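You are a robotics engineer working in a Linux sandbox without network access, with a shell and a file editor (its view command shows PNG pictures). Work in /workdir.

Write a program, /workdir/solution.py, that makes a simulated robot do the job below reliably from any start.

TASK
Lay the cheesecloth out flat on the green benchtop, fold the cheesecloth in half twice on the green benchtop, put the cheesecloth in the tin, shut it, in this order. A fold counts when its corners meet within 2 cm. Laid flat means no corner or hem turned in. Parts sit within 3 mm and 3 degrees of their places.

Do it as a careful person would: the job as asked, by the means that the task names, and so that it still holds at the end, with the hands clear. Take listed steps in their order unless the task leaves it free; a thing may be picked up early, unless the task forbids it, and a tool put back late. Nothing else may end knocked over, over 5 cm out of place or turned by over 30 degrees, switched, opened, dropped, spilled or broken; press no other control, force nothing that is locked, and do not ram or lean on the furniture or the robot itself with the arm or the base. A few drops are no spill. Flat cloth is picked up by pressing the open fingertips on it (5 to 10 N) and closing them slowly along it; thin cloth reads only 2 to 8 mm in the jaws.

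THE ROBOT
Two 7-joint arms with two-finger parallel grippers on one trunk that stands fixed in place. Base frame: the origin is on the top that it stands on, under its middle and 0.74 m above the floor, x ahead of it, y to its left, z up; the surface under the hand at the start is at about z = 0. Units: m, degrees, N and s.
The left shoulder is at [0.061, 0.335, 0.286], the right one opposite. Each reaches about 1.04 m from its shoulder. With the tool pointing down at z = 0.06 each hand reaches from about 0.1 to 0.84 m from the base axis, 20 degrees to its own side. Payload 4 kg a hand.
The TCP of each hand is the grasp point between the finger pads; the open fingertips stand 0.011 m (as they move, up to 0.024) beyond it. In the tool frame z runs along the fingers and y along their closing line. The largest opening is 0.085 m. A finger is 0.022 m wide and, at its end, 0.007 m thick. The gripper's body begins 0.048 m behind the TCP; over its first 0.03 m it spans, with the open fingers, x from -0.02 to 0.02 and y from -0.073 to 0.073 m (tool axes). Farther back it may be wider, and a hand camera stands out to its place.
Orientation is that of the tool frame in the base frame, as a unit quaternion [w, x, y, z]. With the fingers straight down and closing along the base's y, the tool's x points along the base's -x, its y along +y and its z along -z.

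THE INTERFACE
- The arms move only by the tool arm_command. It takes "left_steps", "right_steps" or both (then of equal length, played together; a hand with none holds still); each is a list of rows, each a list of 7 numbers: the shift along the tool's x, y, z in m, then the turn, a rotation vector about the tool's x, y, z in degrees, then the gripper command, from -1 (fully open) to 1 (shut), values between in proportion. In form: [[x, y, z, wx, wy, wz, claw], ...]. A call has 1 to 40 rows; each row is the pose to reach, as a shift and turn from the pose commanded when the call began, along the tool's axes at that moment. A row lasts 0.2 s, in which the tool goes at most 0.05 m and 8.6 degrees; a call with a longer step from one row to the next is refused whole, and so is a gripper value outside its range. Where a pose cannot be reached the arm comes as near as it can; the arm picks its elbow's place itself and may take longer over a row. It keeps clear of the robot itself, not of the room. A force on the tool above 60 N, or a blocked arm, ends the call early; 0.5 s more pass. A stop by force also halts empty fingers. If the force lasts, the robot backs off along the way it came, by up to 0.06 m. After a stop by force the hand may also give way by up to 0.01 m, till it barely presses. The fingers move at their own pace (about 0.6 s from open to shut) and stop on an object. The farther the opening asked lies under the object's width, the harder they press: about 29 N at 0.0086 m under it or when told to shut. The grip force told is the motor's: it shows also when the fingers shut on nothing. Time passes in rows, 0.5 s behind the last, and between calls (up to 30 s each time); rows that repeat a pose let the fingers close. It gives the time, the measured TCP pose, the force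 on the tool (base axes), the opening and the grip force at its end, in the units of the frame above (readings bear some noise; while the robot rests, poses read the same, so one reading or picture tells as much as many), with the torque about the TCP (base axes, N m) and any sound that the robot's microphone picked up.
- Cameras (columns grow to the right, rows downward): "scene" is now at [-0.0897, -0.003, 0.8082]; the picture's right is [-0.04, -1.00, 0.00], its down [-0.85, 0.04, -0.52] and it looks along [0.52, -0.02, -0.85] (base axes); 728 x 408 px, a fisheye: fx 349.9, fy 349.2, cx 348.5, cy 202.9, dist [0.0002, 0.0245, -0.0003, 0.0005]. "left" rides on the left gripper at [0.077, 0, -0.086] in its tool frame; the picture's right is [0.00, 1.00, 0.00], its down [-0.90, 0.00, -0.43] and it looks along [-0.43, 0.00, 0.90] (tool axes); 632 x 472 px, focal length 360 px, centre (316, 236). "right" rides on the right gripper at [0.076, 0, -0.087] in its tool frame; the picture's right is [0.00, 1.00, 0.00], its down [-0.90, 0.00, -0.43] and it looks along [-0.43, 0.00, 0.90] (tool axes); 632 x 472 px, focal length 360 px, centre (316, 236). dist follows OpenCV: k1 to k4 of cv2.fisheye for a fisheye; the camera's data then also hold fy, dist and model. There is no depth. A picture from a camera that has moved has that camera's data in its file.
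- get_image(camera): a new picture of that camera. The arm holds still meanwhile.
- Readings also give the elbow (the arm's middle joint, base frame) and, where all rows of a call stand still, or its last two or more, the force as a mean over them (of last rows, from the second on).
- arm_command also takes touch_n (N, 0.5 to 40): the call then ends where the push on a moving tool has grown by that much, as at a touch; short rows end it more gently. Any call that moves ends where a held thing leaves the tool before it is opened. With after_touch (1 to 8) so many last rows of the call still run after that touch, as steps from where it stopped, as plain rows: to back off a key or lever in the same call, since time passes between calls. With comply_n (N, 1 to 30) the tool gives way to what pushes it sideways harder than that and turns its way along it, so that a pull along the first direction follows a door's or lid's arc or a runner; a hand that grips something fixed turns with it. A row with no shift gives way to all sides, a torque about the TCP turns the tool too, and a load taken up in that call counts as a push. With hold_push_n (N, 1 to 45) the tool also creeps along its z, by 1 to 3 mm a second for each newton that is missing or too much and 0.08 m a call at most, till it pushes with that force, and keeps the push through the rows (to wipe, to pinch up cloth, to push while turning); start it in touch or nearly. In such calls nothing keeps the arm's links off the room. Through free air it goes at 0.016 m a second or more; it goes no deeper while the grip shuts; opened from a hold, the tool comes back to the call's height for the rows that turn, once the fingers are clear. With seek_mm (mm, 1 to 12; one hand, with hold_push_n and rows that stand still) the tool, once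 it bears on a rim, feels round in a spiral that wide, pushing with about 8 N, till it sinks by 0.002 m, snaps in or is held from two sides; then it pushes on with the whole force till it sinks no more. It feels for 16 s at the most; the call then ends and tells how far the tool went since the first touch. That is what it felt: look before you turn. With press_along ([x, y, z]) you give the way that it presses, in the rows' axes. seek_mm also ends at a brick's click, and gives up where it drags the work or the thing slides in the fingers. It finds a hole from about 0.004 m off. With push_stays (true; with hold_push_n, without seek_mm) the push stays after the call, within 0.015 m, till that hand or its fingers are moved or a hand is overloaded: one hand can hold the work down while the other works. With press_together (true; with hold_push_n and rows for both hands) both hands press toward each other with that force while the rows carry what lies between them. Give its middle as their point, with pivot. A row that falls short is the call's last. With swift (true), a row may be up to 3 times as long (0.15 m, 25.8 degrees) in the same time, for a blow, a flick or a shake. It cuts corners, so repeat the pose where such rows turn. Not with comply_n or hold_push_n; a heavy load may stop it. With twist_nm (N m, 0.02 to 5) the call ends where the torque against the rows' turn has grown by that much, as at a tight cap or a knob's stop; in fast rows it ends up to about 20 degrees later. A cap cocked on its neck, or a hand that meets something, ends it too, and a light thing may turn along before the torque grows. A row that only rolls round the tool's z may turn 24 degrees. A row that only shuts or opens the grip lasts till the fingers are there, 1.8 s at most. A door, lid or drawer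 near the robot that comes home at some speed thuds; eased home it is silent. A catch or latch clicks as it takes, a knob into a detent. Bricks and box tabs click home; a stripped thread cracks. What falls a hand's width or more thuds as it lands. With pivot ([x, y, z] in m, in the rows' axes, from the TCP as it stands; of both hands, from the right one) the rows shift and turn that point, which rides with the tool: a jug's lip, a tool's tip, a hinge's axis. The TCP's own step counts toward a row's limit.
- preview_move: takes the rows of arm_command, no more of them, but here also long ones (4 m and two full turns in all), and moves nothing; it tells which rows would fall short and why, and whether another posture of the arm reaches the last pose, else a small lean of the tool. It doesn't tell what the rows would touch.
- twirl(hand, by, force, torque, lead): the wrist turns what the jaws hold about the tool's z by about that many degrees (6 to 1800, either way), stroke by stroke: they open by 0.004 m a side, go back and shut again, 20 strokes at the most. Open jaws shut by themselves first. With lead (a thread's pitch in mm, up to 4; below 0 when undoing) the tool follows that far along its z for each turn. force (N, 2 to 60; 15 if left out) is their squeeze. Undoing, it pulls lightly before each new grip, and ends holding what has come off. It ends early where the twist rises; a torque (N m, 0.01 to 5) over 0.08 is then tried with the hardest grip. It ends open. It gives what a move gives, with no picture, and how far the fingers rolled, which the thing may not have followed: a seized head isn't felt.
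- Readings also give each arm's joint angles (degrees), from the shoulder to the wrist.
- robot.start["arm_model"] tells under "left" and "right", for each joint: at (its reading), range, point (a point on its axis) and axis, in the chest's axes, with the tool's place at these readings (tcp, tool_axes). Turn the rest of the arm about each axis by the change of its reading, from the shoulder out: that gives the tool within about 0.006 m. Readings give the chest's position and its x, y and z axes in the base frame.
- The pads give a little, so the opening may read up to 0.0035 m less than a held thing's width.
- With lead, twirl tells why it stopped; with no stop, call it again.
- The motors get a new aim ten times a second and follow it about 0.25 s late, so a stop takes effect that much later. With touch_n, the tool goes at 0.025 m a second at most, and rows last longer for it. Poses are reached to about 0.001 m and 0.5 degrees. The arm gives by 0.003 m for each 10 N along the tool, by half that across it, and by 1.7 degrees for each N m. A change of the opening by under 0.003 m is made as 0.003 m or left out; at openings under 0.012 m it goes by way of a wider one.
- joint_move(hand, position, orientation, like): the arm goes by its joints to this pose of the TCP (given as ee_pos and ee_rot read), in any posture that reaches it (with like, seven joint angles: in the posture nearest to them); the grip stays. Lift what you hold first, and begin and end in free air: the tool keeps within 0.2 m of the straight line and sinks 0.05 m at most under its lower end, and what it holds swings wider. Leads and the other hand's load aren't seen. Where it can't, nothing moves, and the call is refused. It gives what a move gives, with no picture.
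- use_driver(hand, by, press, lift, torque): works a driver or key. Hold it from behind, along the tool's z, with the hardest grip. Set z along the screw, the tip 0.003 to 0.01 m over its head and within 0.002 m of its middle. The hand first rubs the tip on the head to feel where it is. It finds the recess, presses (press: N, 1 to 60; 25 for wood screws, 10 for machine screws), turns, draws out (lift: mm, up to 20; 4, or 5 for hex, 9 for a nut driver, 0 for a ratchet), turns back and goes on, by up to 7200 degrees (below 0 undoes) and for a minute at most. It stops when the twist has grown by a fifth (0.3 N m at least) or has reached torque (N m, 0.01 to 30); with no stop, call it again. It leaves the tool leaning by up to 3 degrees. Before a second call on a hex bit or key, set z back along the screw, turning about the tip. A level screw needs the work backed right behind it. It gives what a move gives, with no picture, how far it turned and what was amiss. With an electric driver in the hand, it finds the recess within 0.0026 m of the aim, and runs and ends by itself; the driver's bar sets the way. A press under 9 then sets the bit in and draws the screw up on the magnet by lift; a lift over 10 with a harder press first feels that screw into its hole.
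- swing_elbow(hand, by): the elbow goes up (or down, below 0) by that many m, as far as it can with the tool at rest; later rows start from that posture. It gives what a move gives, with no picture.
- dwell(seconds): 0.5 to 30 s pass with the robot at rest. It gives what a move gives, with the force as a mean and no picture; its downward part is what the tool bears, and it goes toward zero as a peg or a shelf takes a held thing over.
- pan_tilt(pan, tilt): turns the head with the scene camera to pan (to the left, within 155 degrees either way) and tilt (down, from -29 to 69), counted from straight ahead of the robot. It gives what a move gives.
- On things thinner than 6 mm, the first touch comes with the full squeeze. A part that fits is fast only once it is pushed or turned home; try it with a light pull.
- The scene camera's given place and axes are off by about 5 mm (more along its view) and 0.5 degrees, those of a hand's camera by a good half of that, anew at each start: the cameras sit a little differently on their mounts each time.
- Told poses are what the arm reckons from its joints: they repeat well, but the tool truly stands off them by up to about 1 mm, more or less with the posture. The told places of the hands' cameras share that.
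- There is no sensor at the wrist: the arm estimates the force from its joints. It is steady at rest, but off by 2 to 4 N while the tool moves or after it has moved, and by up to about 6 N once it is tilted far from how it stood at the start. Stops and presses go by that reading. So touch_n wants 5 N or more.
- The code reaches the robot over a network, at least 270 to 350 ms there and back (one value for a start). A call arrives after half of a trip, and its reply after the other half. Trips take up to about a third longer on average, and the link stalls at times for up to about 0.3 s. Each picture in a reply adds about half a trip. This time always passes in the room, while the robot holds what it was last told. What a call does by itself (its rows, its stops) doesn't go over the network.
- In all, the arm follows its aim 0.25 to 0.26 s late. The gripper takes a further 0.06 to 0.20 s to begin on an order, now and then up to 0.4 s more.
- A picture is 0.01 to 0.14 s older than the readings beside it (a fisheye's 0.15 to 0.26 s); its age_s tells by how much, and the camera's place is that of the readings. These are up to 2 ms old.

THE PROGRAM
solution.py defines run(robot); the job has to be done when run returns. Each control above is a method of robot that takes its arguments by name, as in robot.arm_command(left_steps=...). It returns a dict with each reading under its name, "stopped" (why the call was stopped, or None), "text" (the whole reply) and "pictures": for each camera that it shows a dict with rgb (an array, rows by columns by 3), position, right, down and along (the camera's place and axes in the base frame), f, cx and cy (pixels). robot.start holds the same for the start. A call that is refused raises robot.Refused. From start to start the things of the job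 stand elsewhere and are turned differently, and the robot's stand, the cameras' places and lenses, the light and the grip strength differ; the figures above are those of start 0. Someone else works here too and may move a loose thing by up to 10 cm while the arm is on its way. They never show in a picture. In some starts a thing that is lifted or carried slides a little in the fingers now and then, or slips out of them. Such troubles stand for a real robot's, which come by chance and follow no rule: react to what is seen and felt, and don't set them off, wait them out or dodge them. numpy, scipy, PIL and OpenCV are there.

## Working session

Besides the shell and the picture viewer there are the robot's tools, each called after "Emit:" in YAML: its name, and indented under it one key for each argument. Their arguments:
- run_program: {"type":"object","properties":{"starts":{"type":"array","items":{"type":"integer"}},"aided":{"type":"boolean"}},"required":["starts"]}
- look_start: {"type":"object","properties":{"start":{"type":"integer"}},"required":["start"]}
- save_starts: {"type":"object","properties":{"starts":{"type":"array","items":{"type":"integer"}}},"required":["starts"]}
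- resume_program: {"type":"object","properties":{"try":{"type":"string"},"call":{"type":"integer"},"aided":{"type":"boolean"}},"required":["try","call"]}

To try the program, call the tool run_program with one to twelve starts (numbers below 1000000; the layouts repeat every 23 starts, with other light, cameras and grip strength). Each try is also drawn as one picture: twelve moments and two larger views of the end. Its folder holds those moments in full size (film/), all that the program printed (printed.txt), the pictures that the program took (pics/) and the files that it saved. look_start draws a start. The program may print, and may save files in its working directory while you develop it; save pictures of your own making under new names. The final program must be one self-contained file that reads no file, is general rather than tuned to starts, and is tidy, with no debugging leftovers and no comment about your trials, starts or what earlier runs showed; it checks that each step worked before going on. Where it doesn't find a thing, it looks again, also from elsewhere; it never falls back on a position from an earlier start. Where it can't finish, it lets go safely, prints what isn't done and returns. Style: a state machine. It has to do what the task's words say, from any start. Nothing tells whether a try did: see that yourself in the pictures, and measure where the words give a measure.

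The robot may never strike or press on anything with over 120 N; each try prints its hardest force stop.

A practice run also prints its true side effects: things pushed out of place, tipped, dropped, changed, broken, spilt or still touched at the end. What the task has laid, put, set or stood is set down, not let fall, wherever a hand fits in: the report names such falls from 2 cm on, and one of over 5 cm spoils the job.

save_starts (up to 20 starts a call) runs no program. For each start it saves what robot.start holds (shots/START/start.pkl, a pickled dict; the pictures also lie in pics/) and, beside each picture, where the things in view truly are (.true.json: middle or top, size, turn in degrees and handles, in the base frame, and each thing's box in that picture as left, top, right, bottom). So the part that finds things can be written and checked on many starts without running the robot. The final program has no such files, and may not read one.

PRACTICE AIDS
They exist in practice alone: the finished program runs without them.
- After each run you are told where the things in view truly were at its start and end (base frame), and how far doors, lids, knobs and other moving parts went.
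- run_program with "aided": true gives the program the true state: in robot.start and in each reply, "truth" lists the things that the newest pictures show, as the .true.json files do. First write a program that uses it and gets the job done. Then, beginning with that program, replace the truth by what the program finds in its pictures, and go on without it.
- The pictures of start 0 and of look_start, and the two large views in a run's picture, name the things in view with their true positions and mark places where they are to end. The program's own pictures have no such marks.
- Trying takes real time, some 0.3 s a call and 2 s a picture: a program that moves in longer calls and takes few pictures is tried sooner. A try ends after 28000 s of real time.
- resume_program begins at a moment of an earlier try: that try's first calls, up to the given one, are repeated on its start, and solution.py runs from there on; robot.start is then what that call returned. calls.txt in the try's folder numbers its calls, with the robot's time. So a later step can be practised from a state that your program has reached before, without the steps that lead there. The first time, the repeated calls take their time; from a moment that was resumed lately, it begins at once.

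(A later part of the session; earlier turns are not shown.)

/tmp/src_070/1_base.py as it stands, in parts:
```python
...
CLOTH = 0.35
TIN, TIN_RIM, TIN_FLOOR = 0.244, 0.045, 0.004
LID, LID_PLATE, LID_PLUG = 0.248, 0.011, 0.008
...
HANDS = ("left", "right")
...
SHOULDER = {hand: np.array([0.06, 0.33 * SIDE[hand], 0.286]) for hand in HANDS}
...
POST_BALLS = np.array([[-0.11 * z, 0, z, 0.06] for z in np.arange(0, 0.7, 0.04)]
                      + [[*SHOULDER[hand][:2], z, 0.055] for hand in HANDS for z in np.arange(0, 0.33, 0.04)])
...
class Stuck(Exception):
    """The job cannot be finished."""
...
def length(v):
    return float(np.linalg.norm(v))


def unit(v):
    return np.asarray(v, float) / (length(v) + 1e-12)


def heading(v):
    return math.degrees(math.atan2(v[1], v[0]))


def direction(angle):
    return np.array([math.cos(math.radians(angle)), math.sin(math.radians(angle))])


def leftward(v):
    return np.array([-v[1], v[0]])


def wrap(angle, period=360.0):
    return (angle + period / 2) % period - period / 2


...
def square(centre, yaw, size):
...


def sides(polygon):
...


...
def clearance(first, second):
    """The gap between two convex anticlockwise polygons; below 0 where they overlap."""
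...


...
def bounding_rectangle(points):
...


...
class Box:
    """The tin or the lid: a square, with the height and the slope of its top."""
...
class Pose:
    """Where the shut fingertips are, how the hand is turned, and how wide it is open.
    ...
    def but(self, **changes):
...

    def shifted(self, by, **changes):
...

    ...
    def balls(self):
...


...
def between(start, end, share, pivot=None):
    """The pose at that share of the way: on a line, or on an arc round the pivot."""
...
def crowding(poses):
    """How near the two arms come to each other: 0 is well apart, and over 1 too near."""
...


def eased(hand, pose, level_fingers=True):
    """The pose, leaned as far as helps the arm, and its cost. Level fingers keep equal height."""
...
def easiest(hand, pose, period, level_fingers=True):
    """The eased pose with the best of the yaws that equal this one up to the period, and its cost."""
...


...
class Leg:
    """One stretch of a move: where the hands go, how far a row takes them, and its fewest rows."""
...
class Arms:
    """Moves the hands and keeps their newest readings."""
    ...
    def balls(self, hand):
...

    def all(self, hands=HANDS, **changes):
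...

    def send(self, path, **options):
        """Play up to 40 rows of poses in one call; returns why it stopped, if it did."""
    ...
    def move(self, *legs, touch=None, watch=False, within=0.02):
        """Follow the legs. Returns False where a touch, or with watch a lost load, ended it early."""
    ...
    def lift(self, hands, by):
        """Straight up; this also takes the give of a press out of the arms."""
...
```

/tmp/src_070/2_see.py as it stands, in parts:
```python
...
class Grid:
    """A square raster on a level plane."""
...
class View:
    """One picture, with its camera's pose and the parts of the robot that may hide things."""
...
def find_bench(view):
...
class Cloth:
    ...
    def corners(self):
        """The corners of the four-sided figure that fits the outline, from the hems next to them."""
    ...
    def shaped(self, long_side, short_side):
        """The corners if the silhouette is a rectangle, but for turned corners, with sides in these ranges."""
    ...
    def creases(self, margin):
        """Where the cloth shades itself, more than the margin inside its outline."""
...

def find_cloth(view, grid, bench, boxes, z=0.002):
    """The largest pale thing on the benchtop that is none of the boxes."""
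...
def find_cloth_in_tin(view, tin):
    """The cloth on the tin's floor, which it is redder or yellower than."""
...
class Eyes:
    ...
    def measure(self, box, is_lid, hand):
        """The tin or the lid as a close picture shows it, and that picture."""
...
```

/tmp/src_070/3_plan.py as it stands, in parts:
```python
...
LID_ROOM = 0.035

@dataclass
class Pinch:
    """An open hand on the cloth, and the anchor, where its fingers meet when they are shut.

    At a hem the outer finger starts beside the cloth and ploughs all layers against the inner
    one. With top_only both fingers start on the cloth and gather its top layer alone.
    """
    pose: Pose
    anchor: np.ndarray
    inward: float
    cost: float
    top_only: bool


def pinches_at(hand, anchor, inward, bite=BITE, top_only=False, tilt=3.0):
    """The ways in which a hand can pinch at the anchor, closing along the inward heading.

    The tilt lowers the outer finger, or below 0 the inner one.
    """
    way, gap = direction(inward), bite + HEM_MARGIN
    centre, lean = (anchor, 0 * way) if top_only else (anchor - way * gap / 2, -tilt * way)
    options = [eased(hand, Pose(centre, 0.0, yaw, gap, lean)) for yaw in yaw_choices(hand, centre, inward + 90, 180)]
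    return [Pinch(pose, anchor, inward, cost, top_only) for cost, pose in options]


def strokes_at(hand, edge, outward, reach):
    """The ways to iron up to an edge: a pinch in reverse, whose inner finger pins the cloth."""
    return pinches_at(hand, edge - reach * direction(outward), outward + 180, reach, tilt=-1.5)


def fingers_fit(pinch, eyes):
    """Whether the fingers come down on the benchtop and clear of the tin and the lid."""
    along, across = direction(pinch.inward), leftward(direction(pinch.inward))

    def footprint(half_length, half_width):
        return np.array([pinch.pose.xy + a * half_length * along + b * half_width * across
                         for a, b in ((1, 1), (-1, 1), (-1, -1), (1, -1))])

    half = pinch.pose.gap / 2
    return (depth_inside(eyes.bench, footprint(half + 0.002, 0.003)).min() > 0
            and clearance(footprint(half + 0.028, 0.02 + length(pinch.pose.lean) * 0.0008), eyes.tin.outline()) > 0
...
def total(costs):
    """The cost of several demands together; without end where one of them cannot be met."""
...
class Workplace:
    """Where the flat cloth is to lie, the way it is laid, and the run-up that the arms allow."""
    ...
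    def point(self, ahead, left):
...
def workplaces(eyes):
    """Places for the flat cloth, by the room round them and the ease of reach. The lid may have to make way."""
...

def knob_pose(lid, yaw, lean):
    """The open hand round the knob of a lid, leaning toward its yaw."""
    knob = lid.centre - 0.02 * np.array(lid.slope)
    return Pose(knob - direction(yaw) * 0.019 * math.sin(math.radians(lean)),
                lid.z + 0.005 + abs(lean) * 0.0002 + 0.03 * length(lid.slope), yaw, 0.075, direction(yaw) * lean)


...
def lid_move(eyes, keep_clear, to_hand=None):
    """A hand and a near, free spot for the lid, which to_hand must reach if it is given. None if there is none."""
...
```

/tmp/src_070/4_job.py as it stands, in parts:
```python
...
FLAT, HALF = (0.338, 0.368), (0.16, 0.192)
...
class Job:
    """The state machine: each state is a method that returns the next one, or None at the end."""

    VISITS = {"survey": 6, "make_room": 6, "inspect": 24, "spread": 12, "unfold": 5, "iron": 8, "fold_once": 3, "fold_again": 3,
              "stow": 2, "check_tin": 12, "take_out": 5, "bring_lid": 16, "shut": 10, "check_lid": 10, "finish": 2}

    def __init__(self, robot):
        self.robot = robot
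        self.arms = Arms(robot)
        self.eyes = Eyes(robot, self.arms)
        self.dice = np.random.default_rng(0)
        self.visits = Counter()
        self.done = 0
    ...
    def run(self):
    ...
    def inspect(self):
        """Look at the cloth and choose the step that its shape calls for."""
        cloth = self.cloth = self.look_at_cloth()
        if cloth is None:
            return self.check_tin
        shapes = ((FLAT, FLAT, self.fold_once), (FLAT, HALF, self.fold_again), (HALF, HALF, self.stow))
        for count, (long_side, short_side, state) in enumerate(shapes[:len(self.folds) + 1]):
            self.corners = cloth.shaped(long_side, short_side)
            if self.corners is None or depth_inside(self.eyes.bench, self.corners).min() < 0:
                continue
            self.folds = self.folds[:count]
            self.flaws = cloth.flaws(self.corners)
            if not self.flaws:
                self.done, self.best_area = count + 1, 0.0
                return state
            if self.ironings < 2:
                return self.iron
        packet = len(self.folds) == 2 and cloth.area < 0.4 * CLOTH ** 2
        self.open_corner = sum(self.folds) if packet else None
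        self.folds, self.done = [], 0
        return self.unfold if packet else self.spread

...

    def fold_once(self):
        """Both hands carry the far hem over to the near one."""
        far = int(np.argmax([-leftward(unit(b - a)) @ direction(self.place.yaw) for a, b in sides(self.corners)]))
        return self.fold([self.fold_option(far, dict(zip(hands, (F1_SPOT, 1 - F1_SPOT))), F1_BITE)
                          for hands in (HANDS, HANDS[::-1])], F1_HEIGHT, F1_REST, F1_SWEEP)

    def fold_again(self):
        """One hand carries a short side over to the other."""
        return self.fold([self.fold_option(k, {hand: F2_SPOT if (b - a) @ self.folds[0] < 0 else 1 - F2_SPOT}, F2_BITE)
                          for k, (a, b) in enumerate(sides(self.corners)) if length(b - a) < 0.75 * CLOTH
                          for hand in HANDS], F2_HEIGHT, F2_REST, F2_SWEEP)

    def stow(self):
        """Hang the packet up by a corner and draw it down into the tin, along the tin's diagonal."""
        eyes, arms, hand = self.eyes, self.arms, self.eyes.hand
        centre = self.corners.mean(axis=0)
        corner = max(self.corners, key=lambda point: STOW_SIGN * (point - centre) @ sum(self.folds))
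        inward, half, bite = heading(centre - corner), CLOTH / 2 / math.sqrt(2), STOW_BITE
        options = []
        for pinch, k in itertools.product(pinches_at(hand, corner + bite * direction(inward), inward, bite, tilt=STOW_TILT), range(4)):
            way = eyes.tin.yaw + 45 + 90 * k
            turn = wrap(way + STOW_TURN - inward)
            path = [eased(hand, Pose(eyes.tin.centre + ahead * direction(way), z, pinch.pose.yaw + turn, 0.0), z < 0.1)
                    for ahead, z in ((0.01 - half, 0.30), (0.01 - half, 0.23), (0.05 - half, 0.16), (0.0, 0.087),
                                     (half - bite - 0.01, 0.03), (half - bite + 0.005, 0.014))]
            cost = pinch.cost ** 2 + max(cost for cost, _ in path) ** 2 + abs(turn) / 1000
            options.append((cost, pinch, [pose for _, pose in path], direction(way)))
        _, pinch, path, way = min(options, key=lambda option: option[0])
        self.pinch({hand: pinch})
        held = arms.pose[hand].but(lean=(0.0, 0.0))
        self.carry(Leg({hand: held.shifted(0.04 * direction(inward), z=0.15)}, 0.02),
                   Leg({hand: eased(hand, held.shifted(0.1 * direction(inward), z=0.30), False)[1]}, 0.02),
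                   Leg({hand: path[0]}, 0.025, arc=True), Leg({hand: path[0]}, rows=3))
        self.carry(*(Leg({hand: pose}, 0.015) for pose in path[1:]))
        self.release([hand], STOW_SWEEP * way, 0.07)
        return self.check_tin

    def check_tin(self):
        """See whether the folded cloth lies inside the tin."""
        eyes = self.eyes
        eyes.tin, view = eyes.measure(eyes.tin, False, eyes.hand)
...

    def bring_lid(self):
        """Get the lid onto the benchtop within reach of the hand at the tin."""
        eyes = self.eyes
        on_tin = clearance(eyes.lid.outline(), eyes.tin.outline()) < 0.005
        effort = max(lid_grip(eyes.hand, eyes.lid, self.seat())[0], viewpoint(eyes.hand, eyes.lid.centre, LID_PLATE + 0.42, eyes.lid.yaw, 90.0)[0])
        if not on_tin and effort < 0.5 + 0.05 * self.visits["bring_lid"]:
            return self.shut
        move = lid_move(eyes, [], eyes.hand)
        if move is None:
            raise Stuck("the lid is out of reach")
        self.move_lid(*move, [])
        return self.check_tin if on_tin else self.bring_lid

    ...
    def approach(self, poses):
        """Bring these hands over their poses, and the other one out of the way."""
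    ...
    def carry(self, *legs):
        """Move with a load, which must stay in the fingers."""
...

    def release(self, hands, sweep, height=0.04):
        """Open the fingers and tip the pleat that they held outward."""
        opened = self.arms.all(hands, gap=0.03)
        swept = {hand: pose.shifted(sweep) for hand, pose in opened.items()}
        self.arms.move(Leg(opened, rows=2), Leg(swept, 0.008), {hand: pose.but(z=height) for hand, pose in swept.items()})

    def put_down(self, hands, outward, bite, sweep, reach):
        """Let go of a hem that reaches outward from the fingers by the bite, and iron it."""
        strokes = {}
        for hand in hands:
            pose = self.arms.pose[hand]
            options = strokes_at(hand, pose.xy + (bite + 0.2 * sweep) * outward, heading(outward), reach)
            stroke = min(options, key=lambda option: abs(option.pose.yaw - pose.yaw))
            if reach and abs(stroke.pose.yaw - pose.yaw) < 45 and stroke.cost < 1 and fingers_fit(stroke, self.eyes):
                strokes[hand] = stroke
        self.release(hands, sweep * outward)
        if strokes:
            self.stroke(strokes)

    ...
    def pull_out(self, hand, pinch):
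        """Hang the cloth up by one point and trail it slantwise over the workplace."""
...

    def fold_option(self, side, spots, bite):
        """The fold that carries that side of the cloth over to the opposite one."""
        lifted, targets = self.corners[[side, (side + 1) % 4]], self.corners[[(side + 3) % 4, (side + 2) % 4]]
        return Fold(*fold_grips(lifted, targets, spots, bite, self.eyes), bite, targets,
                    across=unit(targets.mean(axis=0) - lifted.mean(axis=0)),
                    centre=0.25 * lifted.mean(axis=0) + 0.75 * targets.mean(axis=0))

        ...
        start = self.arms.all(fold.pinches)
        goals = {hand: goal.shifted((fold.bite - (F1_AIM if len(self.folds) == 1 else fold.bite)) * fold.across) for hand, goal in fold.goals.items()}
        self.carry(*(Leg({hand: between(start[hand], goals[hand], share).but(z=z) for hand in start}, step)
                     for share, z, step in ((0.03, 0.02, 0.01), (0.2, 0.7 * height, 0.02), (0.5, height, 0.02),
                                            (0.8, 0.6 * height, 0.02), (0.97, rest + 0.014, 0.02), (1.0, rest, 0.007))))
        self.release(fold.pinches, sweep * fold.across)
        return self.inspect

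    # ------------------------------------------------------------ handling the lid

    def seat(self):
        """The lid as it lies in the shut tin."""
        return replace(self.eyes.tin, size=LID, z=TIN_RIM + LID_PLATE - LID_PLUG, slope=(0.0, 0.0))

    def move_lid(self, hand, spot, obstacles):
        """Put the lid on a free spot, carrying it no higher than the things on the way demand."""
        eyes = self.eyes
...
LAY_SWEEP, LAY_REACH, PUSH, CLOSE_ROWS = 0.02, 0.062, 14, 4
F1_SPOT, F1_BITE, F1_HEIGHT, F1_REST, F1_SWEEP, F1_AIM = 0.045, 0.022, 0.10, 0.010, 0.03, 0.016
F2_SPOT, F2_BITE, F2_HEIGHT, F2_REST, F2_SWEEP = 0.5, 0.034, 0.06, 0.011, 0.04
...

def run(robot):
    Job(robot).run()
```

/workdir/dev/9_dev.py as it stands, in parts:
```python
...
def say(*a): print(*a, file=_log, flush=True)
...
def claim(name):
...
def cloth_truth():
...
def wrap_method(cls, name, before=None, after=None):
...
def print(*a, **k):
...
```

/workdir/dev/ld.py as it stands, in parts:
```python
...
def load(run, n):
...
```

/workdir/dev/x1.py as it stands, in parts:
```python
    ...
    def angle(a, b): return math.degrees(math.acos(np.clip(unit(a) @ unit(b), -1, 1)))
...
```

View /tmp/m.png

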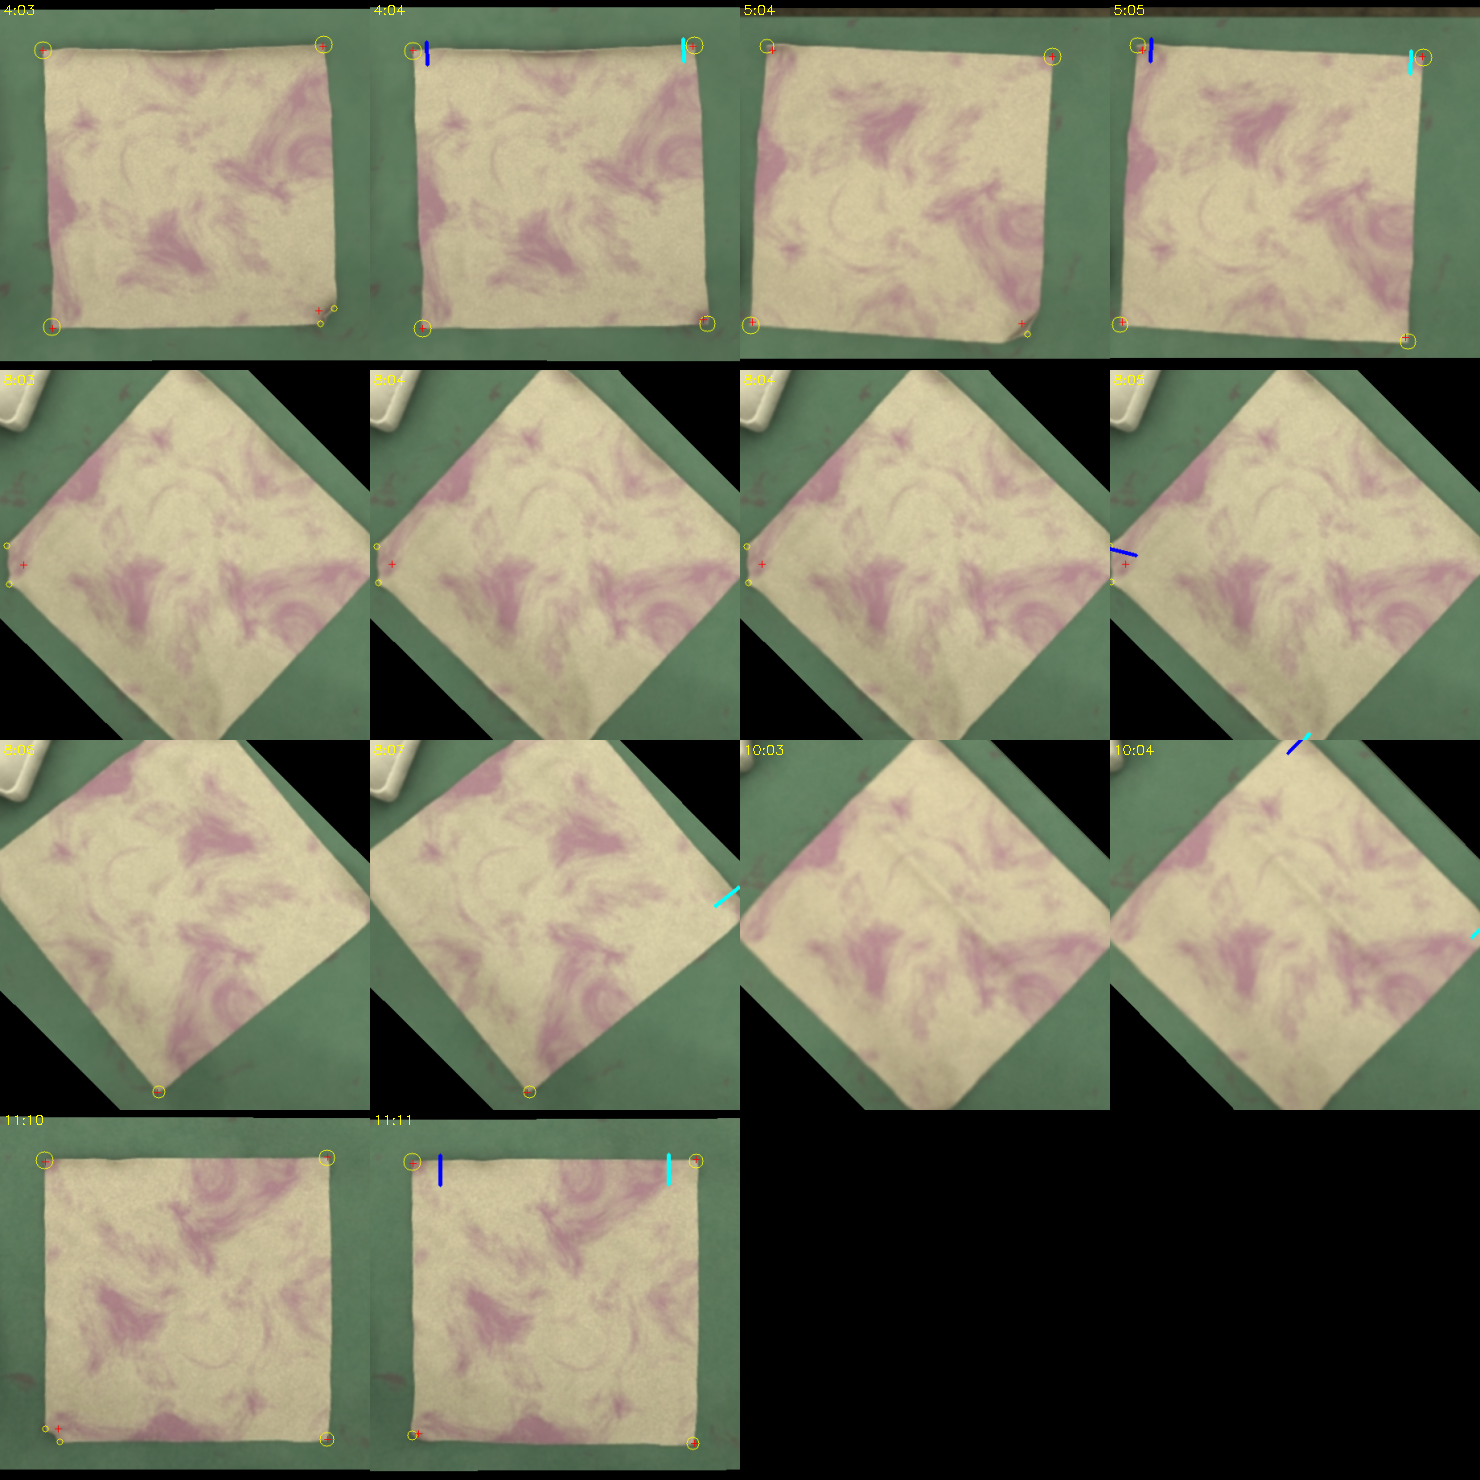

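```bash
cd /workdir; python3 - <<'PY'
import re
p='src/3_plan.py'; s=open(p).read()
a=s.index('@dataclass\nclass Fold:'); b=s.index('def knob_pose')
s=s[:a]+'''@dataclass
class Fold:
    """A way to fold: the pinches, the poses where they let go, and where the cloth will then lie."""
    cost: float
    pinches: dict
    goals: dict
    across: np.ndarray
    outline: np.ndarray


def plan_fold(corners, side, spots, eyes, bite, tilt, short, lean):
    """The cheapest way to carry that side of the cloth over to the opposite one.

    Spots tells for each hand at what share of the side it pinches. The fingers stop short of the
    opposite side by what juts out of them, with the wrists leaning ahead by that angle.
    """
    lifted, targets = corners[[side, (side + 1) % 4]], corners[[(side + 3) % 4, (side + 2) % 4]]
    across = unit(targets.mean(axis=0) - lifted.mean(axis=0))
    outline = np.vstack([(lifted + targets) / 2, targets[::-1]])
    choices = []
    for hand, share in spots.items():
        anchor, goal = (ends[0] + share * (ends[1] - ends[0]) + by * across for ends, by in ((lifted, bite), (targets, -short)))
        body = square(goal + 0.06 * across, heading(across), 0.07)
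        free = lean <= 25 or clearance(body, eyes.tin.outline()) > 0
        choices.append([(hand, pinch, *eased(hand, Pose(goal, 0.012, pinch.pose.yaw, 0.0, lean * across)))
                        for pinch in pinches_at(hand, anchor, heading(across), bite, tilt=tilt) if free and fingers_fit(pinch, eyes)])
    options = [Fold(math.inf, {}, {}, across, outline)]
    for choice in itertools.product(*choices):
        pinches, goals = {hand: pinch for hand, pinch, _, _ in choice}, {hand: goal for hand, _, _, goal in choice}
        costs = [cost for _, pinch, end, _ in choice for cost in (pinch.cost, end)]
        costs += [crowding({hand: pinch.pose for hand, pinch in pinches.items()}), crowding(goals)]
        options.append(Fold(total(costs), pinches, goals, across, outline))
    return min(options, key=lambda option: option.cost)


def plan_stowing(corners, toward_loose, eyes):
    """The cheapest way to hang the packet up by its loose corners and draw it down along a diagonal of the tin.

    Returns the cost, the hand, the pinch, the poses on the way down, and the direction of the diagonal.
    """
    corner = max(corners, key=lambda point: point @ toward_loose)
    inward, half = heading(corners.mean(axis=0) - corner), CLOTH / 2 / math.sqrt(2)
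    options = [(math.inf, None, None, None, None)]
    for hand, k in itertools.product(HANDS, range(4)):
        way = direction(eyes.tin.yaw + 45 + 90 * k)
        turn = wrap(heading(-way) - inward)
        for pinch in pinches_at(hand, corner + STOW_BITE * direction(inward), inward, STOW_BITE, tilt=STOW_TILT):
            if pinch.cost < 1 and fingers_fit(pinch, eyes) and length(eyes.tin.centre - SHOULDER[hand][:2]) < 0.75:
                path = [eased(hand, Pose(eyes.tin.centre + ahead * way, z, pinch.pose.yaw + turn, 0.0), z < 0.1)
                        for ahead, z in ((0.01 - half, 0.30), (0.01 - half, 0.23), (0.05 - half, 0.16), (0.0, 0.087),
                                         (half - STOW_BITE - 0.01, 0.03), (half - STOW_BITE + 0.005, 0.014))]
                cost = total([pinch.cost, max(cost for cost, _ in path)]) + abs(turn) / 1000
                options.append((cost, hand, pinch, [pose for _, pose in path], way))
    return min(options, key=lambda option: option[0])


'''+s[b:]
open(p,'w').write(s)

p='src/4_job.py'; s=open(p).read()
a=s.index('    def fold_once(self):'); b=s.index('    def bring_lid(self):')
s=s[:a]+'''    def fold_once(self):
        """Both hands carry the far hem over to the near one, so high that it hangs and drags nothing along."""
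        far = int(np.argmax([-leftward(unit(b - a)) @ direction(self.place.yaw) for a, b in sides(self.corners)]))
        fold = min((plan_fold(self.corners, far, dict(zip(hands, (F1_SPOT, 1 - F1_SPOT))), self.eyes, F1_BITE, 3, F1_AIM, F1_LEAN)
                    for hands in (HANDS, HANDS[::-1])), key=lambda option: option.cost)
        if fold.cost == math.inf:
            return self.start_over()
        self.carry_over(fold, F1_HEIGHT, F1_REST, F1_SHOULDER)
        self.release(HANDS, F1_SWEEP * fold.across, F1_SLIDE * fold.across)
        return self.inspect

    def fold_again(self):
        """One hand carries a short side over to the other, and leans ahead so that the pinched hem lies down."""
        options = []
        for side, (a, b) in enumerate(sides(self.corners)):
            if length(b - a) < 0.75 * CLOTH:
                folds = [(plan_fold(self.corners, side, {hand: F2_SPOT if (b - a) @ self.folds[0] < 0 else 1 - F2_SPOT}, self.eyes,
                                    F2_BITE, F2_TILT, F2_AIM, lean), lean) for hand in HANDS for lean in F2_LEANS]
                stowing = plan_stowing(folds[0][0].outline, self.folds[0] + folds[0][0].across, self.eyes)[0]
                options += [(fold.cost + min(stowing, 9) + (40 - lean) / 20, fold) for fold, lean in folds]
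        cost, fold = min(options, key=lambda option: option[0])
        if cost == math.inf:
            return self.start_over()
        self.carry_over(fold, F2_HEIGHT, F2_REST, 0.7)
        self.release(fold.pinches, F2_SWEEP * fold.across, F2_SLIDE * fold.across)
        return self.inspect

    def brush(self):
        """Sweep a hem that has flopped back over the packet forward again."""
        self.ironings += 1
        ahead, loose = self.folds[-1], self.folds[0]
        hem = np.mean(sorted(self.corners, key=lambda point: point @ ahead)[2:], axis=0)
        start = hem - 0.125 * ahead + 0.02 * (self.ironings - 1) * loose
        hand, pose = self.easiest_hand(Pose(start, 0.0095, heading(ahead) + 90, 0.0))
        end = pose.shifted(0.135 * ahead)
        self.approach({hand: pose})
        self.arms.move(Leg({hand: pose}, 0.015), Leg({hand: end}, 0.012), {hand: end.but(z=0.05)})
        return self.inspect

    def press(self):
        """Pat the loose corners of a fold down on each other."""
        centre = self.corners.mean(axis=0)
        ranked = sorted(self.corners, key=lambda point: -point @ sum(self.folds))
        for corner in ranked[:3 - len(self.folds)]:
            nearest = sorted(self.corners, key=lambda point: length(point - corner))[1:3]
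            spot = corner + 0.015 * sum(unit(other - corner) for other in nearest)
            hand, pose = self.easiest_hand(Pose(spot, 0.012, heading(self.folds[-1]) + 90, 0.0))
            self.approach({hand: pose})
            self.pat(hand, pose)
        return self.fold_again if len(self.folds) == 1 else self.stow

    def stow(self):
        """Hang the packet up by its loose corners and draw it down into the tin."""
        arms = self.arms
        cost, hand, pinch, path, way = plan_stowing(self.corners, sum(self.folds), self.eyes)
        if cost == math.inf:
            return self.start_over()
        self.pinch({hand: pinch})
        held, inward = arms.pose[hand].but(lean=(0.0, 0.0)), direction(pinch.inward)
        self.carry(Leg({hand: held.shifted(0.04 * inward, z=0.15)}, 0.02),
                   Leg({hand: eased(hand, held.shifted(0.1 * inward, z=0.30), False)[1]}, 0.02),
                   Leg({hand: path[0]}, 0.025, arc=True), Leg({hand: path[0]}, rows=3))
        self.carry(*(Leg({hand: pose}, 0.015) for pose in path[1:]))
        self.release([hand], STOW_SWEEP * way, 0 * way, 0.07)
        if STOW_PAT:
            self.pat(hand, eased(hand, path[-1].shifted(STOW_PAT * way, z=0.018, lean=(0.0, 0.0)))[1])
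        return self.check_tin

    def check_tin(self):
        """See whether the folded cloth lies inside the tin."""
        eyes = self.eyes
        eyes.tin, view = eyes.measure(eyes.tin, False, eyes.hand)
        self.cloth = find_cloth_in_tin(view, eyes.tin)
        if self.cloth is None:
            self.expected = None
            return self.inspect
        if len(self.folds) == 2 and self.cloth.shaped(HALF, HALF) is not None:
            self.done = 4
            return self.bring_lid
        return self.take_out

    def take_out(self):
        """The cloth lies in the tin, but not folded: back onto the benchtop with it."""
        self.folds, self.done, self.best_area = [], 0, 0.0
        hand, tin = self.eyes.hand, self.eyes.tin
        spots = square(tin.centre, tin.yaw, 0.12)
        anchor = min([*spots, *(spots + np.roll(spots, 1, axis=0)) / 2, tin.centre], key=lambda spot: length(spot - self.cloth.centre))
        self.expected = self.place.centre, self.place.yaw
        self.pull_out(hand, min(pinches_at(hand, anchor, tin.yaw, top_only=True), key=lambda pinch: pinch.cost))
        return self.inspect

'''+s[b:]

a=s.index('    def fold_option(self'); b=s.index('    # ------------------------------------------------------------ handling the lid')
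s=s[:a]+'''    def carry_over(self, fold, height, rest, shoulder):
        """Pinch the hem, carry it over in an arc, and bring it down to the height of the layers under it."""
        self.pinch(fold.pinches)
        self.folds.append(fold.across)
        self.expected, self.ironings = (fold.outline.mean(axis=0), heading(fold.across)), 0
        self.last_held, self.held_a_hem = fold.outline[2:], len(self.folds) == 1
        start = self.arms.all(fold.pinches)
        self.carry(*(Leg({hand: between(start[hand], fold.goals[hand], share).but(z=z) for hand in start}, step)
                     for share, z, step in ((0.03, 0.02, 0.01), (0.2, shoulder * height, 0.02), (0.5, height, 0.02),
                                            (0.8, min(shoulder, 0.6) * height, 0.02), (0.97, rest + 0.012, 0.02), (1.0, rest, 0.007))))

    def easiest_hand(self, pose):
        """The hand that takes this pose most easily, either way round, and its own form of the pose."""
        options = {hand: easiest(hand, pose, 180) for hand in HANDS}
        hand = min(HANDS, key=lambda each: options[each][0] + length(pose.xy - SHOULDER[each][:2]))
        return hand, options[hand][1]

    def pat(self, hand, pose):
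        """Press the shut fingers on the cloth there."""
        arms = self.arms
        arms.move(Leg({hand: pose.but(z=max(arms.pose[hand].z, 0.05))}, rows=3), Leg({hand: pose}, 0.015))
        arms.send([arms.all([hand])] * 8, hold_push_n=14)
        arms.lift([hand], 0.05)

    def start_over(self):
        self.folds, self.done = [], 0
        return self.spread

'''+s[b:]

a=s.index('    def release(self'); b=s.index('    def put_down(')
s=s[:a]+'''    def release(self, hands, sweep, slide=0.0, height=0.04):
        """Open the fingers, sliding meanwhile, and sweep on to tip the pleat that they held outward."""
        opened = {hand: pose.shifted(slide) for hand, pose in self.arms.all(hands, gap=max(0.03, 2 * length(slide))).items()}
        swept = {hand: pose.shifted(sweep) for hand, pose in opened.items()}
        self.arms.move(Leg(opened, rows=3), Leg(swept, 0.008), {hand: pose.but(z=height) for hand, pose in swept.items()})

'''+s[b:]

s=s.replace('''((FLAT, FLAT, self.fold_once), (FLAT, HALF, self.fold_again), (HALF, HALF, self.stow))''','''((FLAT, FLAT, self.fold_once), (FLAT, HALF, self.press), (HALF, HALF, self.press))''')
s=s.replace('''            if not self.flaws:
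                self.done''','''            if count == 2 and len(cloth.creases(0.006)) > 700:
                if self.ironings < 2:
                    return self.brush
            elif not self.flaws:
                self.done''').replace('''                return state
            if self.ironings < 2:
                return self.iron''','''                return state
            elif self.ironings < 2:
                return self.iron''')
s=s.replace('''"fold_again": 3,
''','''"fold_again": 3, "brush": 6, "press": 8,
''')
a=s.index('F1_SPOT, F1_BITE, F1_HEIGHT'); b=s.index('def run(robot)')
s=s[:a]+'''F1_SPOT, F1_BITE, F1_HEIGHT, F1_SHOULDER, F1_REST, F1_SWEEP, F1_SLIDE, F1_AIM, F1_LEAN = 0.06, 0.026, 0.145, 0.48, 0.010, 0.03, 0.0, 0.016, 0
F2_SPOT, F2_BITE, F2_TILT, F2_HEIGHT, F2_REST, F2_SWEEP, F2_SLIDE, F2_AIM, F2_LEANS = 0.5, 0.034, 5, 0.05, 0.014, 0.0, 0.0175, 0.034, (40, 25)
STOW_BITE, STOW_SWEEP, STOW_TILT, STOW_PAT = 0.065, -0.012, 10, 0.04


'''+s[b:]
open(p,'w').write(s)
PY
cat >> dev/9_dev.py <<'EOF'
def _vary(name, **choices):
    """Before each visit of that state, set these globals to the next of their choices."""
    count = [0]
    def before(job, *a):
        k = _k + count[0]; count[0] += 1; kw = {}
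        for key, values in choices.items():
            kw[key] = values[k % len(values)]; k //= len(values)
        flat = {}
        for key, value in kw.items(): flat.update(value if isinstance(value, dict) else {key: value})
        globals().update(flat); say("  VARY", name, flat)
    wrap_method(Job, name, before=before)
def stop_at(*names, real=900):
    def before(job, *a, _n=None):
        if _n in names or time.time() - T0 > real: raise Stuck("enough")
    for n in Job.VISITS: wrap_method(Job, n, before=lambda job, _n=n: before(job, _n=_n))
wrap_method(Job, "pat", after=lambda job, *a: say("  PATTED", json.dumps(cloth_truth())))
wrap_method(Job, "release", after=lambda job, *a: say("  RELEASED", json.dumps(cloth_truth())))
EOF
cat > dev/variant.py <<'EOF'
_k = claim("b71")
_vary("fold_once", F1_HEIGHT=[0.135, 0.165], A=[dict(F1_SWEEP=0.03, F1_SLIDE=0.0, F1_LEAN=0), dict(F1_SWEEP=0.0, F1_SLIDE=0.0175, F1_LEAN=0)])
stop_at("bring_lid", real=800)
EOF
dev/build.sh; grep -n "VISITS" -A2 src/4_job.py | head
```

```text
1833 solution.py
13:    VISITS = {"survey": 6, "make_room": 6, "inspect": 24, "spread": 12, "unfold": 5, "iron": 8, "fold_once": 3, "fold_again": 3, "brush": 6, "press": 8,
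14-              "stow": 2, "check_tin": 12, "take_out": 5, "bring_lid": 16, "shut": 10, "check_lid": 10, "finish": 2}
15-
--
35:                if self.visits[name] > self.VISITS[name]:
36-                    raise Stuck(f"'{name}' was tried too often")
37-                state = state()
```

```bash
cd /workdir; cat dev/t5.py | head -40; cat dev/ld.py; python3 -c "
import json;print(json.load(open('shots/0/pics/000_scene.true.json'))['things'])"; grep -h PLACE runs/057*/log.txt | cut -c1-200
```

```text
import sys, pickle, json, time, glob
for f in sorted(glob.glob('/workdir/src/[1-4]_*.py')): exec(compile(open(f).read(),f,'exec'))
class R: pass
ims=[]
for i in map(int,sys.argv[1:]):
    t={a['name']:a for a in json.load(open(f'/workdir/shots/{i}/pics/000_scene.true.json'))['things']}
    r=R(); r.start=pickle.load(open(f'/workdir/shots/{i}/start.pkl','rb')); A=Arms(r)
    v=View(r.start['pictures']['scene'],None,np.vstack([POST_BALLS[POST_BALLS[:,2]<0.33],A.balls('left'),A.balls('right')]),False)
    e=R(); e.bench=find_bench(v); e.tin=Box(np.array(t['tin']['centre'][:2]),t['tin']['yaw'],TIN,TIN_RIM); e.lid=Box(np.array(t['blue tin lid']['centre'][:2]),t['blue tin lid']['yaw'],LID,LID_PLATE)
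    c=find_cloth(v,Grid(e.bench.mean(0),0.7,0.002),e.bench,[replace(e.tin,size=0.27),e.lid],0.01); heap=[bounding_rectangle(c.outline)]
    t0=time.time()
    for n,p in enumerate(workplaces(e)[::2]):
        free=clearance(p.outline(),e.lid.outline())>LID_ROOM
        move=None if free else lid_move(e,[square(p.centre,p.yaw,CLOTH+2*LID_ROOM),*heap])
        if free or move: break
    else: print('NONE')
    dt=time.time()-t0
    im=np.full((300,400,3),40,np.uint8); px=lambda q: np.int32(np.stack([200-np.asarray(q)[...,1]*210,210-np.asarray(q)[...,0]*210],-1))
    cv2.fillPoly(im,[px(e.bench)],(60,110,60))
    for q,col in [(e.tin.outline(),(255,255,255)),(e.lid.outline(),(255,100,0)),(c.outline,(120,200,220)),(p.outline(),(0,255,255))]: cv2.polylines(im,[px(q)],True,col,1)
    if move: cv2.polylines(im,[px(move[1].outline())],True,(255,200,100),2); e.lid=move[1]
    eye=min(HANDS, key=lambda each: abs(length(e.tin.centre - SHOULDER[each][:2]) - 0.4))
    g=lid_grip(eye,e.lid,replace(e.tin,z=0.048))[0]; m2=None
    if g>0.7:
        m2=lid_move(e,[],eye)
        if m2: cv2.polylines(im,[px(m2[1].outline())],True,(255,0,255),1)
    for f in ([0,0],[.06,.33],[.06,-.33]): cv2.circle(im,tuple(map(int,px(f))),10,(200,200,200),-1)
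    cv2.putText(im,str(i),(5,20),0,0.6,(255,255,255),1); ims.append(im)
    print(i,n,p.centre.round(2),p.yaw,p.run_up,np.round(p.reach_costs(),2),'edge %.3f tin %.3f'%(depth_inside(e.bench,p.outline()).min(),clearance(p.outline(),e.tin.outline())),move and move[0],eye,round(g,2),m2 and m2[0],round(dt,1))
while len(ims)%5: ims.append(ims[0]*0)
cv2.imwrite('/tmp/m.png',np.vstack([np.hstack(ims[k:k+5]) for k in range(0,len(ims),5)]))
import sys, pickle, numpy as np, types
sys.path.insert(0,'/tmp')
from sol import *
def load(run, n):
    d=pickle.load(open(f'/workdir/runs/{run}/c{n:02d}.pkl','rb'))
    g=Grid(d['origin']+0.36,0.36,d['step']); seen=Colours(np.float32(d['values']),d['valid'])
    if g.points.shape[:2]!=seen.valid.shape: g.points=g.points[:seen.valid.shape[0],:seen.valid.shape[1]]
    c=Cloth(g,seen,g.cells(d['outline']))
    eyes=types.SimpleNamespace(bench=d['bench'],tin=Box(**d['tin']),lid=Box(**d['lid']))
    return c,eyes,Workplace(**d['place']),d
[{'name': 'cheesecloth', 'centre': [0.363, -0.005, 0.021], 'corners': [[0.48, -0.039, 0.001], [0.323, 0.11, 0.015], [0.263, 0.051, 0.03], [0.35, -0.111, 0.014]], 'top_z': 0.064, 'own_corners': [[0.33, -0.099, 0.001], [0.294, 0.02, 0.001], [0.263, 0.051, 0.03], [0.48, -0.039, 0.001]], 'lies_open': 0.25, 'box': [299, 175, 384, 248]}, {'name': 'green benchtop', 'top': [0.28, -0.05, 0.0], 'size': [1.28, 0.68], 'yaw': -90.0}, {'name': 'cloth tin', 'top': [0.351, 0.32, 0.004], 'size': [0.238, 0.238], 'yaw': 64.0}, {'name': 'tin', 'centre': [0.351, 0.32, 0.023], 'size': [0.244, 0.244, 0.045], 'yaw': 64.0, 'tilt': 0, 'foot_top_z': [0.0, 0.045], 'box': [163, 166, 283, 279]}, {'name': 'blue tin lid', 'centre': [0.354, -0.369, 0.022], 'size': [0.248, 0.248, 0.043], 'yaw': -25.0, 'tilt': 0, 'foot_top_z': [0.0, 0.043], 'box':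 [422, 165, 519, 267]}]
  PLACE Workplace(centre=array([ 0.415, -0.08 ]), yaw=0.0, run_up=0.43) bench [[-0.064, -0.7], [0.627, -0.7], [0.632, 0.596], [-0.064, 0.596]] mount {'left': [0.0008, 0.0052, 0.0006, -0.0046, -0.0006,
  PLACE Workplace(centre=array([ 0.415, -0.06 ]), yaw=0.0, run_up=0.43) bench [[-0.064, -0.696], [0.633, -0.696], [0.627, 0.612], [-0.064, 0.612]] mount {'left': [0.0003, 0.0003, 0.0067, 0.0022, 0.004
  PLACE Workplace(centre=array([0.355, 0.06 ]), yaw=-45.0, run_up=0.4) bench [[-0.392, -0.024], [0.097, -0.513], [1.028, 0.424], [0.542, 0.91]] mount {'left': [0.003, 0.0007, 0.001, 0.0033, 0.004, -0.
  PLACE Workplace(centre=array([0.4 , 0.04]), yaw=0.0, run_up=0.43) bench [[-0.073, -0.699], [0.627, -0.706], [0.631, 0.596], [-0.059, 0.603]] mount {'left': [-0.0016, -0.0028, -0.0015, -0.0068, 0.000
  PLACE Workplace(centre=array([ 0.325, -0.02 ]), yaw=0.0, run_up=0.4) bench [[-0.176, -0.396], [0.531, -0.396], [0.527, 0.9], [-0.176, 0.9]] mount {'left': [0.0017, -0.0029, -0.0011, -0.0061, 0.003, 
  PLACE Workplace(centre=array([0.355, 0.06 ]), yaw=-45.0, run_up=0.4) bench [[-0.408, -0.022], [0.089, -0.522], [1.004, 0.4], [0.514, 0.894]] mount {'left': [-0.0016, 0.001, 0.0004, -0.0009, 0.0048, 
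  PLACE Workplace(centre=array([ 0.4 , -0.02]), yaw=0.0, run_up=0.43) bench [[-0.068, -0.704], [0.628, -0.704], [0.63, 0.608], [-0.068, 0.608]] mount {'left': [0.0019, -0.0, -0.0019, -0.0015, 0.0003, 
  PLACE Workplace(centre=array([ 0.37, -0.06]), yaw=0.0, run_up=0.43) bench [[-0.116, -0.632], [0.579, -0.632], [0.582, 0.66], [-0.116, 0.66]] mount {'left': [0.004, -0.0003, 0.0008, -0.0008, -0.0019,
  PLACE Workplace(centre=array([ 0.415, -0.1  ]), yaw=0.0, run_up=0.4) bench [[-0.087, -0.7], [0.633, -0.703], [0.627, 0.611], [-0.08, 0.614]] mount {'left': [0.0015, -0.0006, -0.0003, -0.0029, 0.0001
  PLACE Workplace(centre=array([ 0.34, -0.04]), yaw=0.0, run_up=0.4) bench [[-0.163, -0.705], [0.533, -0.708], [0.531, 0.604], [-0.156, 0.607]] mount {'left': [-0.0005, 0.0002, 0.0014, -0.004, -0.0027
  PLACE Workplace(centre=array([0.34, 0.06]), yaw=-45.0, run_up=0.4) bench [[-0.404, -0.016], [0.095, -0.515], [1.013, 0.403], [0.514, 0.902]] mount {'left': [0.0012, 0.0017, 0.0019, -0.0004, -0.0053,
  PLACE Workplace(centre=array([ 0.37, -0.06]), yaw=-15.0, run_up=0.43) bench [[-0.072, -0.688], [0.617, -0.688], [0.631, 0.6], [-0.072, 0.6]] mount {'left': [0.0009, 0.0001, -0.0052, -0.0029, -0.0101
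```

```bash
cd /workdir; cat > dev/t6.py <<'EOF'
import sys, pickle, json, time, glob, os
for f in sorted(glob.glob('/workdir/src/[1-4]_*.py')): exec(compile(open(f).read(),f,'exec'))
class R: pass
cache=pickle.load(open('/tmp/places.pkl','rb')) if os.path.exists('/tmp/places.pkl') else {}
for i in range(23):
    if i not in cache:
        t={a['name']:a for a in json.load(open(f'/workdir/shots/{i}/pics/000_scene.true.json'))['things']}
        r=R(); r.start=pickle.load(open(f'/workdir/shots/{i}/start.pkl','rb')); A=Arms(r)
        v=View(r.start['pictures']['scene'],None,np.vstack([POST_BALLS[POST_BALLS[:,2]<0.33],A.balls('left'),A.balls('right')]),False)
        e=R(); e.bench=find_bench(v); e.tin=Box(np.array(t['tin']['centre'][:2]),t['tin']['yaw'],TIN,TIN_RIM); e.lid=Box(np.array(t['blue tin lid']['centre'][:2]),t['blue tin lid']['yaw'],LID,LID_PLATE)
        c=find_cloth(v,Grid(e.bench.mean(0),0.7,0.002),e.bench,[replace(e.tin,size=0.27),e.lid],0.01); heap=[bounding_rectangle(c.outline)]
        for n,p in enumerate(workplaces(e)[::2]):
            free=clearance(p.outline(),e.lid.outline())>LID_ROOM
            move=None if free else lid_move(e,[square(p.centre,p.yaw,CLOTH+2*LID_ROOM),*heap])
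            if free or move: break
        if move: e.lid=move[1]
        cache[i]=(e.bench,vars(e.tin),vars(e.lid),vars(p)); pickle.dump(cache,open('/tmp/places.pkl','wb'))
    b,ti,li,p=cache[i]; e=R(); e.bench=b; e.tin=Box(**ti); e.lid=Box(**li); p=Workplace(**p); t0=time.time()
    corners=np.array([p.point(a,b) for a,b in ((0,.175),(-.175,.175),(-.175,-.175),(0,-.175))]); f0=-direction(p.yaw); out=[]
    for side,(a,b) in enumerate(sides(corners)):
        if length(b-a)<0.26:
            folds=[(plan_fold(corners,side,{h:0.5},e,F2_BITE,F2_TILT,F2_AIM,lean),lean,h) for h in HANDS for lean in (40,25)]
            s=plan_stowing(folds[0][0].outline,f0+folds[0][0].across,e)
            out.append('| %s stow %.2f %s '%('toL' if folds[0][0].across[1]>0 else 'toR',s[0],s[1])+' '.join('%s%d:%.2f'%(h[0],l,f.cost) for f,l,h in folds))
    print(i,p.centre.round(2),p.yaw,'tin',e.tin.centre.round(2),*out,'%.1fs'%(time.time()-t0))
EOF
python3 dev/t6.py
```

```text
0 [ 0.42 -0.08] 0.0 tin [0.35 0.32] | toR stow 0.06 left l40:inf l25:0.79 r40:0.00 r25:0.01 | toL stow 0.03 left l40:0.00 l25:0.00 r40:0.00 r25:0.00 0.1s
1 [ 0.43 -0.06] 0.0 tin [0.3  0.34] | toR stow 0.05 left l40:inf l25:0.29 r40:0.00 r25:0.00 | toL stow 0.12 left l40:0.00 l25:0.00 r40:0.01 r25:0.00 0.1s
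2 [ 0.3 -0. ] 0.0 tin [0.26 0.54] | toR stow 0.10 left l40:0.28 l25:0.06 r40:inf r25:0.61 | toL stow inf None l40:inf l25:0.61 r40:0.28 r25:0.06 0.1s
3 [0.36 0.06] -45.0 tin [0.62 0.4 ] | toR stow inf None l40:0.02 l25:0.01 r40:inf r25:0.59 | toL stow 0.03 left l40:0.00 l25:0.00 r40:inf r25:inf 0.1s
4 [ 0.42 -0.02] 0.0 tin [0.43 0.36] | toR stow 0.00 left l40:inf l25:0.01 r40:0.01 r25:0.01 | toL stow inf None l40:0.01 l25:0.00 r40:0.11 r25:0.00 0.1s
5 [ 0.37 -0.06] 0.0 tin [0.34 0.31] | toR stow 0.07 left l40:inf l25:0.17 r40:0.02 r25:0.02 | toL stow 0.10 right l40:inf l25:0.01 r40:inf r25:0.02 0.1s
6 [ 0.42 -0.1 ] 0.0 tin [0.42 0.29] | toR stow 0.01 left l40:inf l25:inf r40:0.00 r25:0.00 | toL stow 0.01 left l40:0.00 l25:0.00 r40:0.00 r25:0.00 0.1s
7 [ 0.34 -0.04] 0.0 tin [0.31 0.31] | toR stow 0.21 left l40:inf l25:0.01 r40:0.05 r25:0.05 | toL stow 0.04 right l40:inf l25:0.05 r40:inf r25:0.05 0.1s
8 [0.34 0.06] -45.0 tin [0.65 0.32] | toR stow inf None l40:0.10 l25:0.02 r40:inf r25:0.84 | toL stow 0.05 left l40:0.01 l25:0.01 r40:inf r25:inf 0.1s
9 [ 0.4  -0.06] 0.0 tin [0.42 0.33] | toR stow 0.03 left l40:inf l25:0.23 r40:0.01 r25:0.01 | toL stow 0.14 left l40:0.01 l25:0.00 r40:0.01 r25:0.01 0.1s
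10 [0.36 0.04] -45.0 tin [0.65 0.41] | toR stow inf None l40:0.01 l25:0.01 r40:inf r25:inf | toL stow 0.04 left l40:0.00 l25:0.00 r40:inf r25:inf 0.1s
11 [0.42 0.02] 0.0 tin [0.39 0.43] | toR stow 0.01 left l40:0.11 l25:0.00 r40:0.01 r25:0.00 | toL stow inf None l40:0.01 l25:0.01 r40:inf r25:0.01 0.1s
12 [ 0.4  -0.04] 0.0 tin [0.29 0.37] | toR stow 0.05 left l40:inf l25:0.03 r40:0.01 r25:0.01 | toL stow 0.55 left l40:0.01 l25:0.01 r40:0.02 r25:0.00 0.1s
13 [0.42 0.1 ] 0.0 tin [ 0.35 -0.27] | toR stow 0.03 right l40:0.00 l25:0.00 r40:0.00 r25:0.00 | toL stow 0.01 right l40:0.00 l25:0.00 r40:inf r25:inf 0.1s
14 [ 0.43 -0.06] 0.0 tin [0.33 0.34] | toR stow 0.07 left l40:inf l25:0.29 r40:0.00 r25:0.00 | toL stow 0.06 left l40:0.00 l25:0.00 r40:0.01 r25:0.00 0.1s
15 [ 0.42 -0.06] 0.0 tin [0.39 0.36] | toR stow 0.03 left l40:inf l25:0.23 r40:0.00 r25:0.01 | toL stow 0.08 left l40:0.01 l25:0.00 r40:0.00 r25:0.00 0.1s
16 [ 0.4  -0.04] 0.0 tin [0.44 0.36] | toR stow 0.01 left l40:inf l25:0.03 r40:0.01 r25:0.01 | toL stow 0.50 left l40:0.01 l25:0.01 r40:0.02 r25:0.00 0.1s
17 [ 0.43 -0.08] 0.0 tin [0.37 0.32] | toR stow 0.02 left l40:inf l25:0.94 r40:0.00 r25:0.00 | toL stow 0.02 left l40:0.00 l25:0.00 r40:0.00 r25:0.00 0.1s
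18 [ 0.4  -0.04] 0.0 tin [0.37 0.34] | toR stow 0.01 left l40:inf l25:0.03 r40:0.01 r25:0.01 | toL stow 0.13 right l40:0.01 l25:0.01 r40:0.02 r25:0.00 0.1s
19 [ 0.4  -0.02] 0.0 tin [0.47 0.39] | toR stow 0.01 left l40:inf l25:0.00 r40:0.01 r25:0.01 | toL stow inf None l40:0.01 l25:0.01 r40:0.12 r25:0.00 0.1s
20 [ 0.42 -0.06] 0.0 tin [0.36 0.32] | toR stow 0.00 left l40:inf l25:0.23 r40:0.00 r25:0.01 | toL stow 0.06 left l40:0.01 l25:0.00 r40:0.00 r25:0.00 0.1s
21 [ 0.4  -0.06] 0.0 tin [0.37 0.35] | toR stow 0.04 left l40:inf l25:0.23 r40:0.01 r25:0.01 | toL stow 0.17 left l40:0.01 l25:0.00 r40:0.01 r25:0.01 0.1s
22 [ 0.42 -0.06] 0.0 tin [0.4  0.31] | toR stow 0.00 left l40:inf l25:0.23 r40:0.00 r25:0.01 | toL stow 0.05 left l40:0.01 l25:0.00 r40:0.00 r25:0.00 0.1s
```

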